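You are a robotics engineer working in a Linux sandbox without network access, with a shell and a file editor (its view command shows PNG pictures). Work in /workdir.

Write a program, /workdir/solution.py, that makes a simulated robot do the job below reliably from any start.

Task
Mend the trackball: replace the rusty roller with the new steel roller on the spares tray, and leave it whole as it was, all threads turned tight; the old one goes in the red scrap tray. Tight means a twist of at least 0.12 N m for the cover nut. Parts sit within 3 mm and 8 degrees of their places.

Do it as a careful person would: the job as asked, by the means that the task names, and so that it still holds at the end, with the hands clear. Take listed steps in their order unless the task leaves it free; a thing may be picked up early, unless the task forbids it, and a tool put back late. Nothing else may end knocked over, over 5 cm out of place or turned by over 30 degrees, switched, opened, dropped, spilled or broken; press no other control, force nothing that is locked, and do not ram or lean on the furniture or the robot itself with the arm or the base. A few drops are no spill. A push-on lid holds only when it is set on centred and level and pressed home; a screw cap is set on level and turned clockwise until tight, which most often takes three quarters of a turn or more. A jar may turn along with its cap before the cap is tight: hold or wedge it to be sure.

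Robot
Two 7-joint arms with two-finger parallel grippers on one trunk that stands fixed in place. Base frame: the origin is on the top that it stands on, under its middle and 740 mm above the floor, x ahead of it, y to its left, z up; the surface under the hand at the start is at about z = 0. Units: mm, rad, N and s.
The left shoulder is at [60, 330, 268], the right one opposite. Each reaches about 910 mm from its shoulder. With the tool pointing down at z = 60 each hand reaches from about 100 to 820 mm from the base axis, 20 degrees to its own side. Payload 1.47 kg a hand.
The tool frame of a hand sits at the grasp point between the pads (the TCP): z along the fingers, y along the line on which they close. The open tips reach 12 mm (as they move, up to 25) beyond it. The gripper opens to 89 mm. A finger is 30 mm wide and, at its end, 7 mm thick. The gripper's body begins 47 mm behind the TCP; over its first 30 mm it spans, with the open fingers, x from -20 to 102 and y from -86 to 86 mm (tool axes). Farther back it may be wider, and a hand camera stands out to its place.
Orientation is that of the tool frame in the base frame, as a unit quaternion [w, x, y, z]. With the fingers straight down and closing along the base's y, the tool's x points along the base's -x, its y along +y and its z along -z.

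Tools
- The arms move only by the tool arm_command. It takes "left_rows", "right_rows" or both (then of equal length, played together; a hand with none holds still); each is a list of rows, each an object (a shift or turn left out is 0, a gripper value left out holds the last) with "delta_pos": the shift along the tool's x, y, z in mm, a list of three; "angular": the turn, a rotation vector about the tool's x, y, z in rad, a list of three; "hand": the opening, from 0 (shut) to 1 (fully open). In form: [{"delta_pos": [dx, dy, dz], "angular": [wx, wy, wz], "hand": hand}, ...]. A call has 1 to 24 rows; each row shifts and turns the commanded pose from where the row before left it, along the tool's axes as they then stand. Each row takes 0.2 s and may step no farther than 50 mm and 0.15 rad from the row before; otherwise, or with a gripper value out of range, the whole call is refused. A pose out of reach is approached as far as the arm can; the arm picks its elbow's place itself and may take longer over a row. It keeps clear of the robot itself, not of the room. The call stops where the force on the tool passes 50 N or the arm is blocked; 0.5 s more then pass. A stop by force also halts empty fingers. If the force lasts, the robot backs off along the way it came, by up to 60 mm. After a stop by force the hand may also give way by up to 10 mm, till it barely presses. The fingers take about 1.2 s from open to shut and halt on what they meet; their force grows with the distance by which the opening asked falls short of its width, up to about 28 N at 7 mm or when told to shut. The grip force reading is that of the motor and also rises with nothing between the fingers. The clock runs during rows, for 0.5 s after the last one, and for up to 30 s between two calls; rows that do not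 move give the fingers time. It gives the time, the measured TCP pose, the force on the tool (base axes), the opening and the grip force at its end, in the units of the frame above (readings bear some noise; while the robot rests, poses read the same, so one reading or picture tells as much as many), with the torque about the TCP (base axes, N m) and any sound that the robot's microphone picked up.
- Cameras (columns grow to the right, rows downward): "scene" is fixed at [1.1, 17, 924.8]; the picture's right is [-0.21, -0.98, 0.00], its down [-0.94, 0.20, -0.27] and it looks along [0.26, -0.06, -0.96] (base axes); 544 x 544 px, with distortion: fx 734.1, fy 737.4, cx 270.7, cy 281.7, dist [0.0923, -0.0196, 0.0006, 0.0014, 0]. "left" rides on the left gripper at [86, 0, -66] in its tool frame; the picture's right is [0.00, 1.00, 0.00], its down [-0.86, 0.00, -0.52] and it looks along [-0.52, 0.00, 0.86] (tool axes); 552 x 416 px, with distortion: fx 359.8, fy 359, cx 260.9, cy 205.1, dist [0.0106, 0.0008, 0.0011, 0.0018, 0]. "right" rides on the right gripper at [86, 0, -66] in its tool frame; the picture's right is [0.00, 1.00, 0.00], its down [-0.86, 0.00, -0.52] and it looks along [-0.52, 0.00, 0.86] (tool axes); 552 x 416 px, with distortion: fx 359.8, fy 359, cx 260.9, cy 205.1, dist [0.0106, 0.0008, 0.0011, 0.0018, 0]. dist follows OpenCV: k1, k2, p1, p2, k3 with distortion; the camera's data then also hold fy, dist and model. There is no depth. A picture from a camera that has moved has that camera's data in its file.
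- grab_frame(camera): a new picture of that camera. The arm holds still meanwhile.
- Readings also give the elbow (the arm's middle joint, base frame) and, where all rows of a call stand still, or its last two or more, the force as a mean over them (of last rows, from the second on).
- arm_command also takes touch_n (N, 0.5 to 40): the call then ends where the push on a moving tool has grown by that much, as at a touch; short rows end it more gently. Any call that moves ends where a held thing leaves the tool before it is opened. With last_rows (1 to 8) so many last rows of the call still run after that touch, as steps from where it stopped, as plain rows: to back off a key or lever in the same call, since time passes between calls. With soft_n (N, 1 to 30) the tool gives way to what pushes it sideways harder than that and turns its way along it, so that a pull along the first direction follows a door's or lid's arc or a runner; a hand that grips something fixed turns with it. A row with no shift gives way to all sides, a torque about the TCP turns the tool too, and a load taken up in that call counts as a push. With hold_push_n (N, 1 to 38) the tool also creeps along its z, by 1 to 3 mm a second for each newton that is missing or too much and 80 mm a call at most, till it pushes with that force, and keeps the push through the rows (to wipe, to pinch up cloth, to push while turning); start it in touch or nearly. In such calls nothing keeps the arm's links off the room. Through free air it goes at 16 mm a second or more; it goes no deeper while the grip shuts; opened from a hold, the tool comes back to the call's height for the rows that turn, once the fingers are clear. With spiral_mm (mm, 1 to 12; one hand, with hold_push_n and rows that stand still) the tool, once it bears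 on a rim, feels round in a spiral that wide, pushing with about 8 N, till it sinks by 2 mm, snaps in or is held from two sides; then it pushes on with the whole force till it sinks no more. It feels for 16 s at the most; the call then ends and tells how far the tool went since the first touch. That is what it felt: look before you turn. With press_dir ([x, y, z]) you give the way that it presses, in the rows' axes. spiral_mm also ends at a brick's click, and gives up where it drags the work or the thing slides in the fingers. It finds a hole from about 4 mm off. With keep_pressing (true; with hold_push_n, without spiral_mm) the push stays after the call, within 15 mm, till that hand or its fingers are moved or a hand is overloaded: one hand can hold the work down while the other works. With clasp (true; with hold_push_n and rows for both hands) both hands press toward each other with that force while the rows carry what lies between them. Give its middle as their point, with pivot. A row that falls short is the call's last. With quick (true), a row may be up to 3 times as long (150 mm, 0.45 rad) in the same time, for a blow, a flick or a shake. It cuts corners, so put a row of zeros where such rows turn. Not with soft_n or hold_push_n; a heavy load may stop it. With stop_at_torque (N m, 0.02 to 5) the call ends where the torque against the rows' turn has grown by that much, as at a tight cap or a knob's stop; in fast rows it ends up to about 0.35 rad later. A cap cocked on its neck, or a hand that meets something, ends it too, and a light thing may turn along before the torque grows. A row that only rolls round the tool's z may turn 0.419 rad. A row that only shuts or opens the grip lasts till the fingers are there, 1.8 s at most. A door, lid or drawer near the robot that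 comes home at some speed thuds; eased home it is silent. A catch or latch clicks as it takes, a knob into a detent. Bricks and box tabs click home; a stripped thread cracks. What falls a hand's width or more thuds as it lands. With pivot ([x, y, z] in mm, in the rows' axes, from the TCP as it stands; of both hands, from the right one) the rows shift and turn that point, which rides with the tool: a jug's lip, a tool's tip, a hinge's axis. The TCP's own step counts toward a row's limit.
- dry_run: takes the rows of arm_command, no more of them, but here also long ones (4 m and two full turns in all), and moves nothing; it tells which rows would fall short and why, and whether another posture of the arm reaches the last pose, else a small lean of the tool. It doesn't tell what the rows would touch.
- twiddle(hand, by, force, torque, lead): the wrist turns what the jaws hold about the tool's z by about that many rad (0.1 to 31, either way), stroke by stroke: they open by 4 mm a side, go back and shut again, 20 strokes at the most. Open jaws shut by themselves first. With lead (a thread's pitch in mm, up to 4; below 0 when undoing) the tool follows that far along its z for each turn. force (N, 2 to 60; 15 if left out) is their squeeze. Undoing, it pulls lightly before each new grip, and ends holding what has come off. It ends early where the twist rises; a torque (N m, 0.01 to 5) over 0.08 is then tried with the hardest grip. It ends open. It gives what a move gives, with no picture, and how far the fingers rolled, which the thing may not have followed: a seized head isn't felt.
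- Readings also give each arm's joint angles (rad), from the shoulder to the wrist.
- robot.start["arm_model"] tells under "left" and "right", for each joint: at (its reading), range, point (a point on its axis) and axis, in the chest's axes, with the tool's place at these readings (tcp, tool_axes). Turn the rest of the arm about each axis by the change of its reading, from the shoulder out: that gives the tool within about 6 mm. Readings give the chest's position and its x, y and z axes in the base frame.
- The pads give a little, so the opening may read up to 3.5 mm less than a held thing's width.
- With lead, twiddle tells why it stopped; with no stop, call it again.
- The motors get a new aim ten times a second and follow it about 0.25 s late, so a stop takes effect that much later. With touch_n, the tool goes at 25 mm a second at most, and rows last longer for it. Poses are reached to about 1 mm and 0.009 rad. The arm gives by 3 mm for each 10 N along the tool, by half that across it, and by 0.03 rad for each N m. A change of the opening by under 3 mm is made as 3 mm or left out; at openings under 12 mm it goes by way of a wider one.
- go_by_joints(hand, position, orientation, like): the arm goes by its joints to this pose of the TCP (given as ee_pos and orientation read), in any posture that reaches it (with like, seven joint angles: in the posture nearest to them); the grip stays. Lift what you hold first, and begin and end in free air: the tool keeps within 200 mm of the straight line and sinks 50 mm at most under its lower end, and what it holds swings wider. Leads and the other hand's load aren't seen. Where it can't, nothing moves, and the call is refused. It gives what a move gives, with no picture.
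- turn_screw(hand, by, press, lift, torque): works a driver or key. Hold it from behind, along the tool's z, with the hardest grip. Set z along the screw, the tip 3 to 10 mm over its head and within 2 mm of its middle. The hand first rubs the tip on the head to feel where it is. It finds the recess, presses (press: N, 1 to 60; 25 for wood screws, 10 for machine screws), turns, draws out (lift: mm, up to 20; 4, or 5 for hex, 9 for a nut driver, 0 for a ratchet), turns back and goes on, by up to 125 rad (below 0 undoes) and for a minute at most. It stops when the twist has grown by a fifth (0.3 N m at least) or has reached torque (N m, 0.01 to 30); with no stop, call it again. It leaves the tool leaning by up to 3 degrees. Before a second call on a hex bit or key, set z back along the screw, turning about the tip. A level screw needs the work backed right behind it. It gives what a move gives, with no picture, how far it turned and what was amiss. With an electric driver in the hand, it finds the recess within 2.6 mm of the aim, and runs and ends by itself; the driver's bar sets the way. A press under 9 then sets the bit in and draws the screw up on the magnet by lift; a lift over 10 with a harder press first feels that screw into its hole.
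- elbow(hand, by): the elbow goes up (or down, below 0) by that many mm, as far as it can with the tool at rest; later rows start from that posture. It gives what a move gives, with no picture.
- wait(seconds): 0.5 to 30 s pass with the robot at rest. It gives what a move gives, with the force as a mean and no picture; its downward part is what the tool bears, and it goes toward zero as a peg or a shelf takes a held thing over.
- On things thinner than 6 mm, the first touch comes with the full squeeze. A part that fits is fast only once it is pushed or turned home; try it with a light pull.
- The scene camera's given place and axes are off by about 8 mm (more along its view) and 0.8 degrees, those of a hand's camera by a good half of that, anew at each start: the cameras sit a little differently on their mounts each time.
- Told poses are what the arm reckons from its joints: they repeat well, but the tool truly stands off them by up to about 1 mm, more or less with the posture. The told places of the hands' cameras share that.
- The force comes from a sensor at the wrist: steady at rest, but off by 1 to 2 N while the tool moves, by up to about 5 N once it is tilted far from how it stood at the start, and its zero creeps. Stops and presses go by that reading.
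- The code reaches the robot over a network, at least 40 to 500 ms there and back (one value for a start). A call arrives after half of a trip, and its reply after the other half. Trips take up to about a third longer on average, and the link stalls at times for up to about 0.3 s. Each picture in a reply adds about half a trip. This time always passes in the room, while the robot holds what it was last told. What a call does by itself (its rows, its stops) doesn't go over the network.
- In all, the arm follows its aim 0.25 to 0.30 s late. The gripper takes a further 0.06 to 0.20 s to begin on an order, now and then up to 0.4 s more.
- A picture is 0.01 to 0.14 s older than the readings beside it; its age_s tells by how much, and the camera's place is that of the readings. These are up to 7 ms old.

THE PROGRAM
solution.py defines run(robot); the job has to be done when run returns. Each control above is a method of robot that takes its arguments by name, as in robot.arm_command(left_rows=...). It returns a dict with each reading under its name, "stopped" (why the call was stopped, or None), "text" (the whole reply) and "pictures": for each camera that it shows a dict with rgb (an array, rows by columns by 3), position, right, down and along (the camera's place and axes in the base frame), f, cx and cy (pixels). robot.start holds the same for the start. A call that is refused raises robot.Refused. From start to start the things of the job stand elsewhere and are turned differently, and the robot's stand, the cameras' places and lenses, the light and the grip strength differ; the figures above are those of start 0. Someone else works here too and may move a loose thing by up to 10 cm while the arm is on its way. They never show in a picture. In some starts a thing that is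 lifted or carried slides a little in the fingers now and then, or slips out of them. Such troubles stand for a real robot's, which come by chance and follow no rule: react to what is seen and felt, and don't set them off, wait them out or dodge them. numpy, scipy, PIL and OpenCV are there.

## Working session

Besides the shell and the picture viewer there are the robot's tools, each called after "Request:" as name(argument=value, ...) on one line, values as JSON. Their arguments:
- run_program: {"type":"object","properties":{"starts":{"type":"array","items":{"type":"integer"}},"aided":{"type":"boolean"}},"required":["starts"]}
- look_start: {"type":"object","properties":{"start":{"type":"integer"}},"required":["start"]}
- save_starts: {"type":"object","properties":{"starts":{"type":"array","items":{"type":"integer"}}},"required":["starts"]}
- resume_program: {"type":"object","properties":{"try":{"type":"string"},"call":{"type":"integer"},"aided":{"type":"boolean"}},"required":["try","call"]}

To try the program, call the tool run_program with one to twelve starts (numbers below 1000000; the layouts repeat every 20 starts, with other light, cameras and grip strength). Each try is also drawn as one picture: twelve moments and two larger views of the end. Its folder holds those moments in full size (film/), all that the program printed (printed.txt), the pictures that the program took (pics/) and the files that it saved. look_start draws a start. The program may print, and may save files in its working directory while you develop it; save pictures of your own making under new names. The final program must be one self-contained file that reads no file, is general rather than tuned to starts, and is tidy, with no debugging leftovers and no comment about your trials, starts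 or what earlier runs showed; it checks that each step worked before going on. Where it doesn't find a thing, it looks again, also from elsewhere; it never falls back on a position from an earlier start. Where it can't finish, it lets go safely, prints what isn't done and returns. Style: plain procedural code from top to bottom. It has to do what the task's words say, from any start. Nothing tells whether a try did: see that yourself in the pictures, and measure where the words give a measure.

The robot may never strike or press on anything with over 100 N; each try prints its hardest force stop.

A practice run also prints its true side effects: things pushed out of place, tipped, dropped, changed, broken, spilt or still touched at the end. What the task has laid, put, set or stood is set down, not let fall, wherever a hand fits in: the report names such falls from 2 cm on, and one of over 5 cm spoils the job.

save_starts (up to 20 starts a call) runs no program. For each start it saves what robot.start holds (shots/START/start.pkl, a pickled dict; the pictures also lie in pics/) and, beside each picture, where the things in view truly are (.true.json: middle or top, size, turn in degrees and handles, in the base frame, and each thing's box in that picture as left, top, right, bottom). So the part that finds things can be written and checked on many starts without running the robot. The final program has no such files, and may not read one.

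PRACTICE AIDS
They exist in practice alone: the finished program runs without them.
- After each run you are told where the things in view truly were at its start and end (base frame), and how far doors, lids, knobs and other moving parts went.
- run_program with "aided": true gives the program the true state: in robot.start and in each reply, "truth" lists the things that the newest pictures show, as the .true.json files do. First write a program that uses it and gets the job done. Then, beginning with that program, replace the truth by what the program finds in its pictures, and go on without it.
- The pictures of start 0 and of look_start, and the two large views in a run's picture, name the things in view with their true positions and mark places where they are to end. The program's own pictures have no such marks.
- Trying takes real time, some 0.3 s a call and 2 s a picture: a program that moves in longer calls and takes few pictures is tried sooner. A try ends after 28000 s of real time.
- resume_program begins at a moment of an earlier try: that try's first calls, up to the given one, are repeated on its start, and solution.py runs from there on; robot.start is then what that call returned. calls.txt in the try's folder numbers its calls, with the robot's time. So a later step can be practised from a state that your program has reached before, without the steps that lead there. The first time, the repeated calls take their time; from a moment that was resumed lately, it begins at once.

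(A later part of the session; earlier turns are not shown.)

View /workdir/dev/seat2.png

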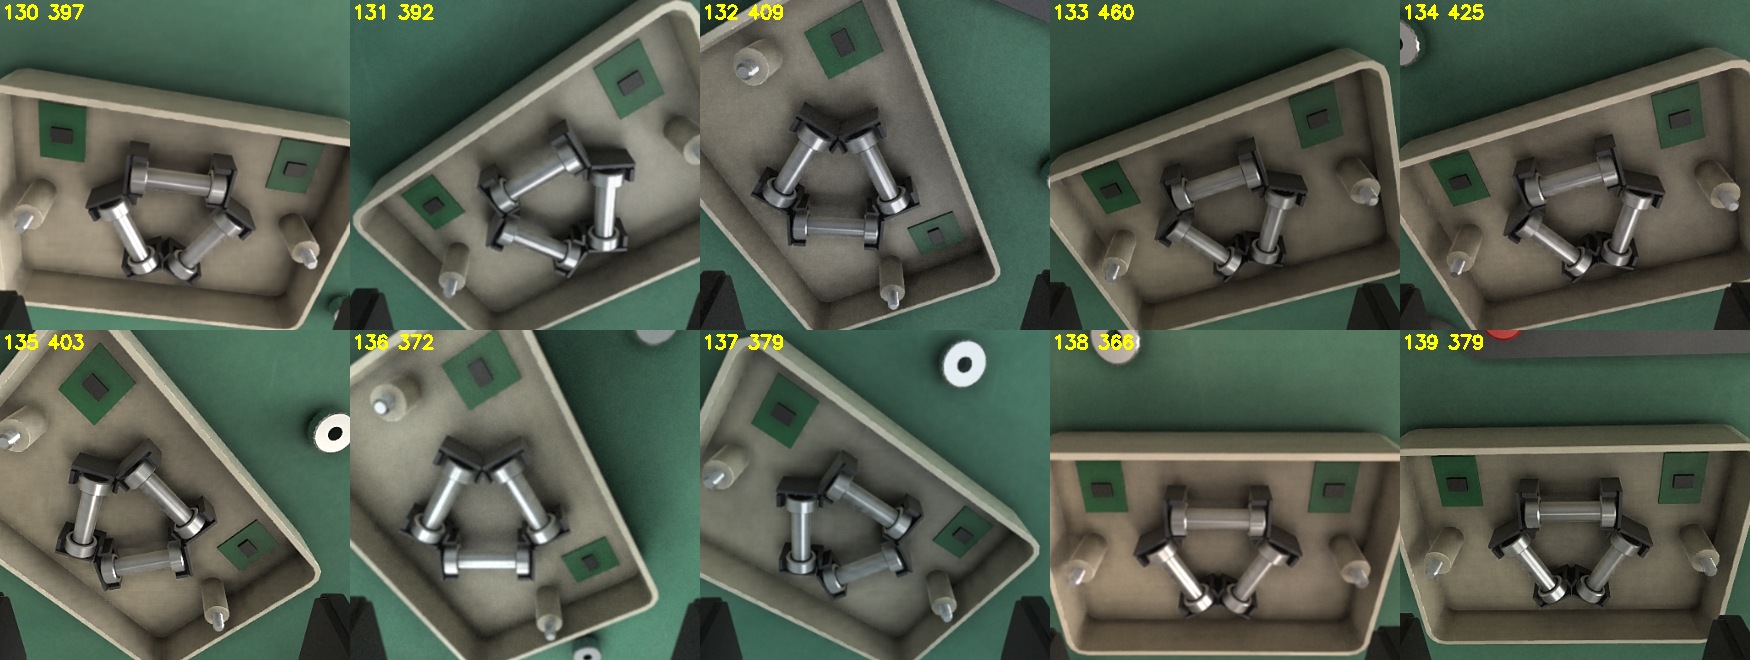

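View /workdir/dev/tr1.png

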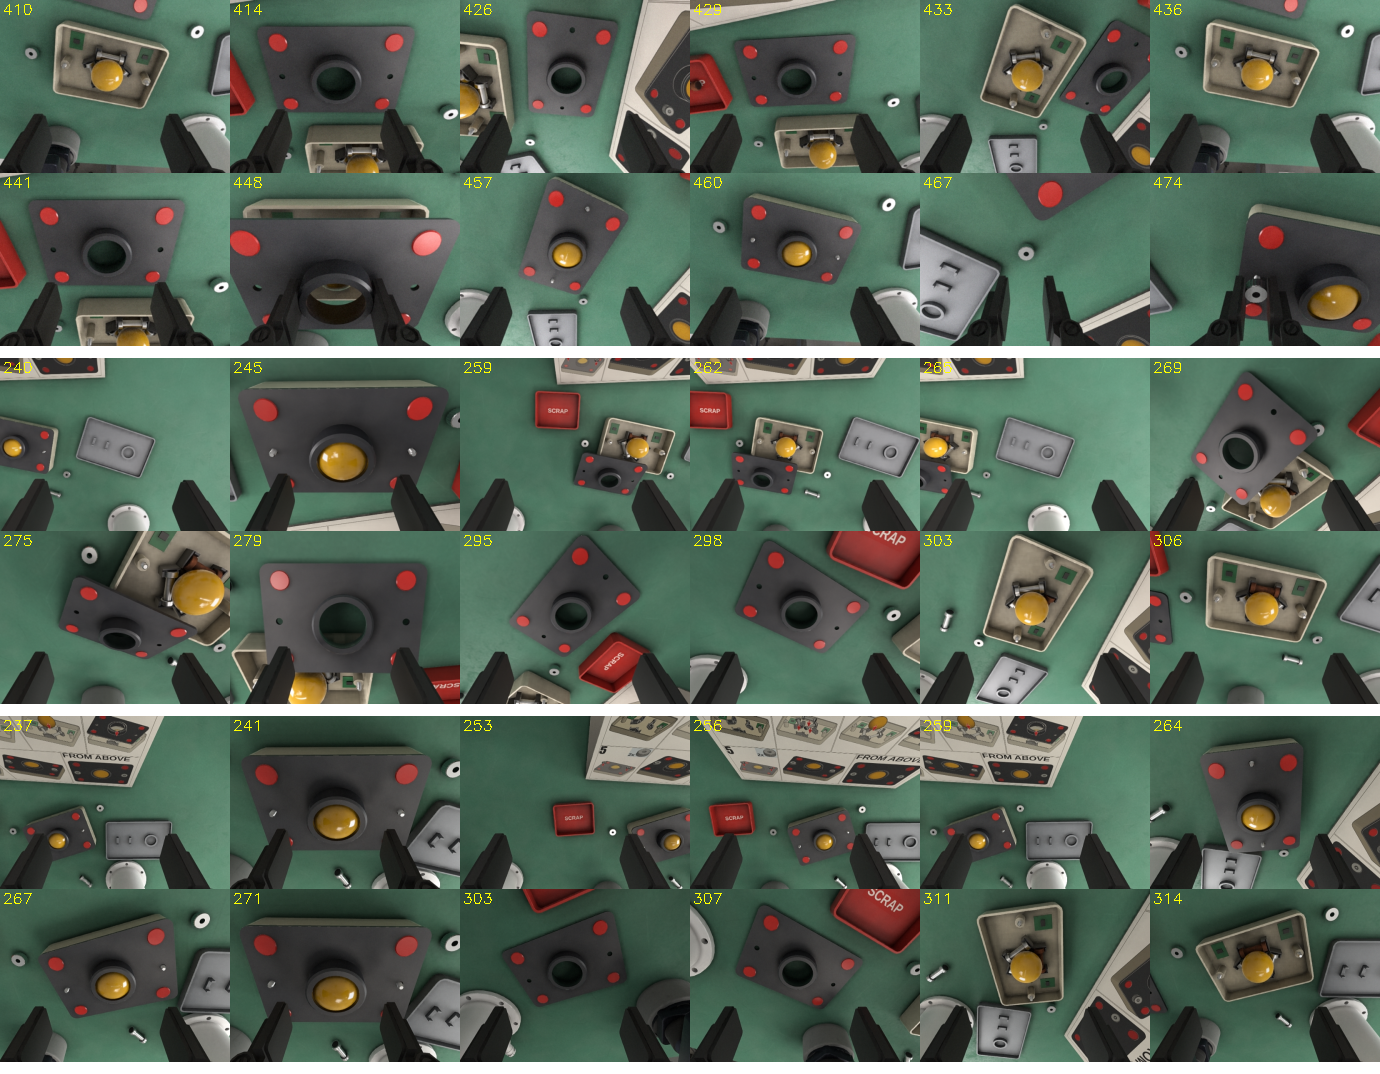

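View /workdir/dev/tr2.png

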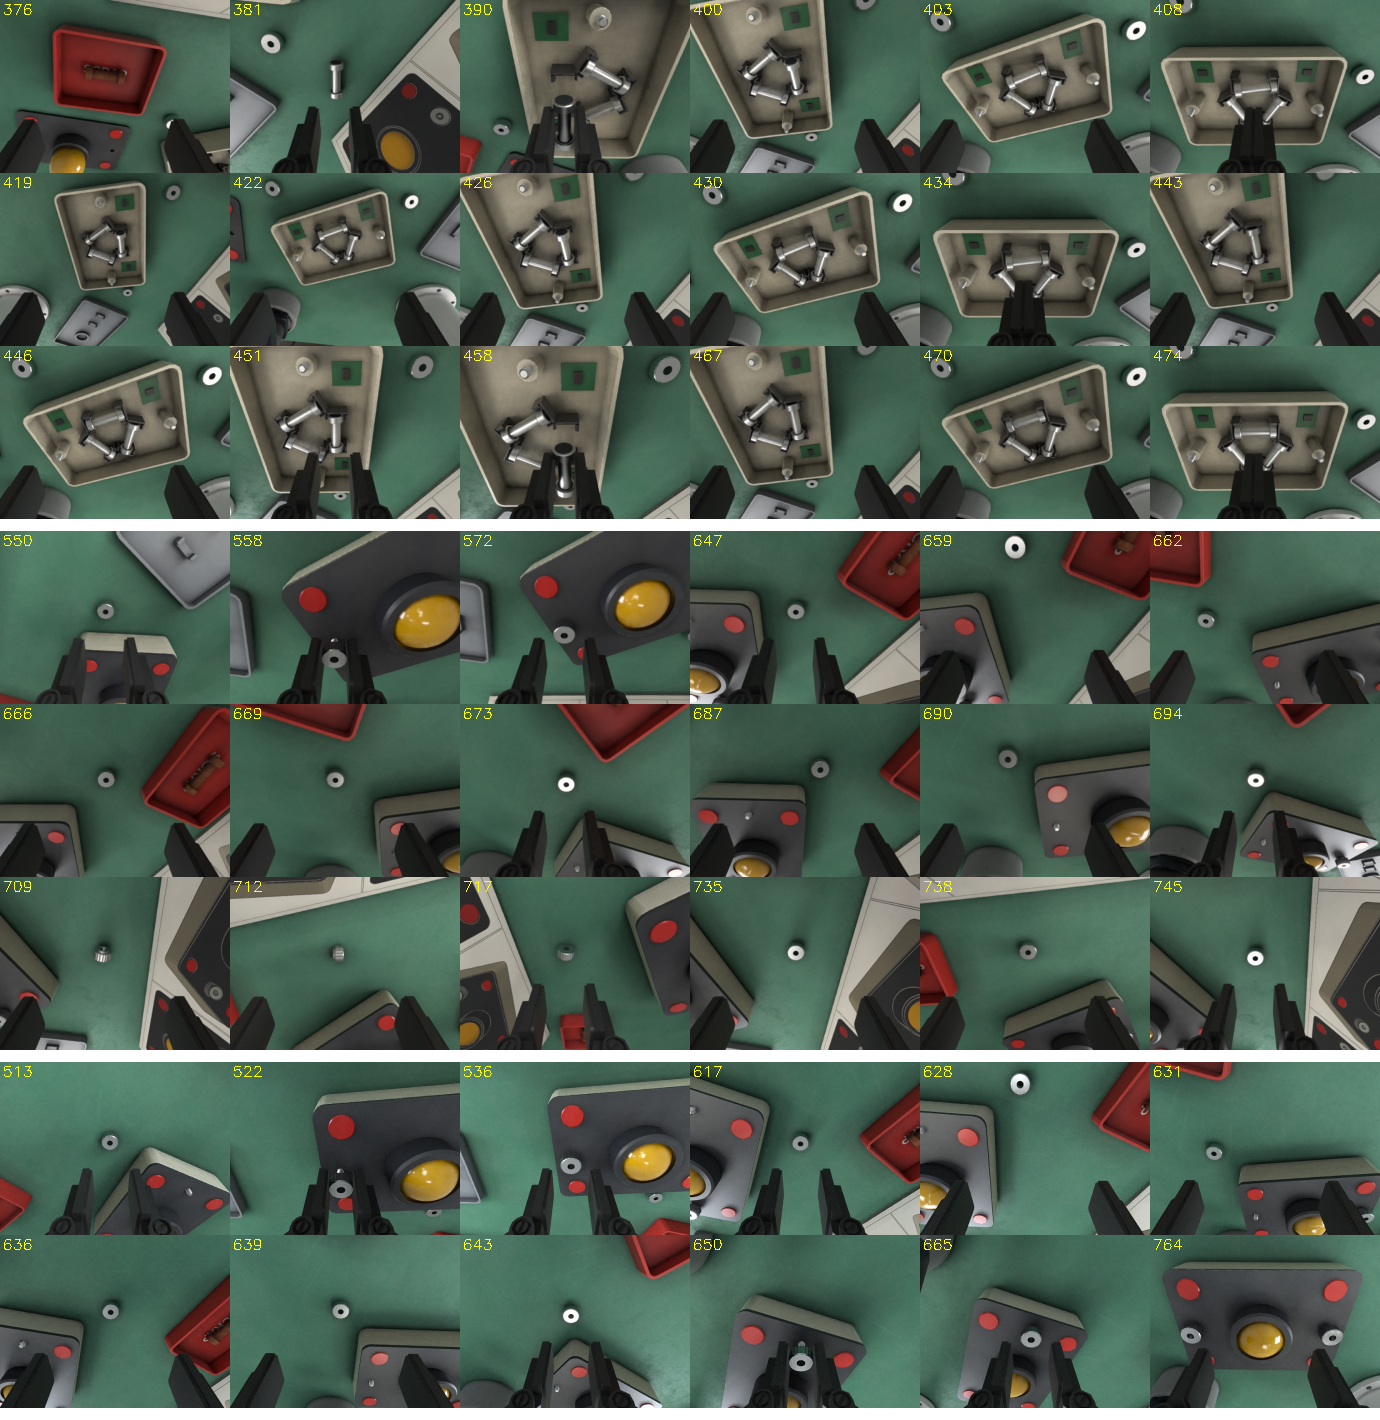

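```bash
cd /workdir && md5sum solution.py dev/final_v6.py runs/043_start120/solution.py runs/044_start139/solution.py && cat runs/04[34]_*/printed.txt | sort | uniq -c
```

```text
57406eb051a2818d95810ba407d20585  solution.py
57406eb051a2818d95810ba407d20585  dev/final_v6.py
57406eb051a2818d95810ba407d20585  runs/043_start120/solution.py
57406eb051a2818d95810ba407d20585  runs/044_start139/solution.py
     20 The trackball is mended.
      1 fit_new_roller: the steel roller does not lie as it should
      1 put_cover_on: the arm was stopped on its way
      1 put_nut_on: the arm was stopped on its way
      2 put_nut_on: the grip on the nut missed
      1 put_nut_on: the nut did not catch its thread
      2 take_cover_off: the arm was stopped on its way
```

```bash
cd /workdir && md5sum solution.py dev/final_v6.py && python3 -m py_compile solution.py && wc -l solution.py && grep -nE "open\(|truth|pickle|np\.load|imread|imwrite|\.save\(" solution.py; echo "grep rc=$?"
```

```text
57406eb051a2818d95810ba407d20585  solution.py
57406eb051a2818d95810ba407d20585  dev/final_v6.py
1338 solution.py
grep rc=1
```

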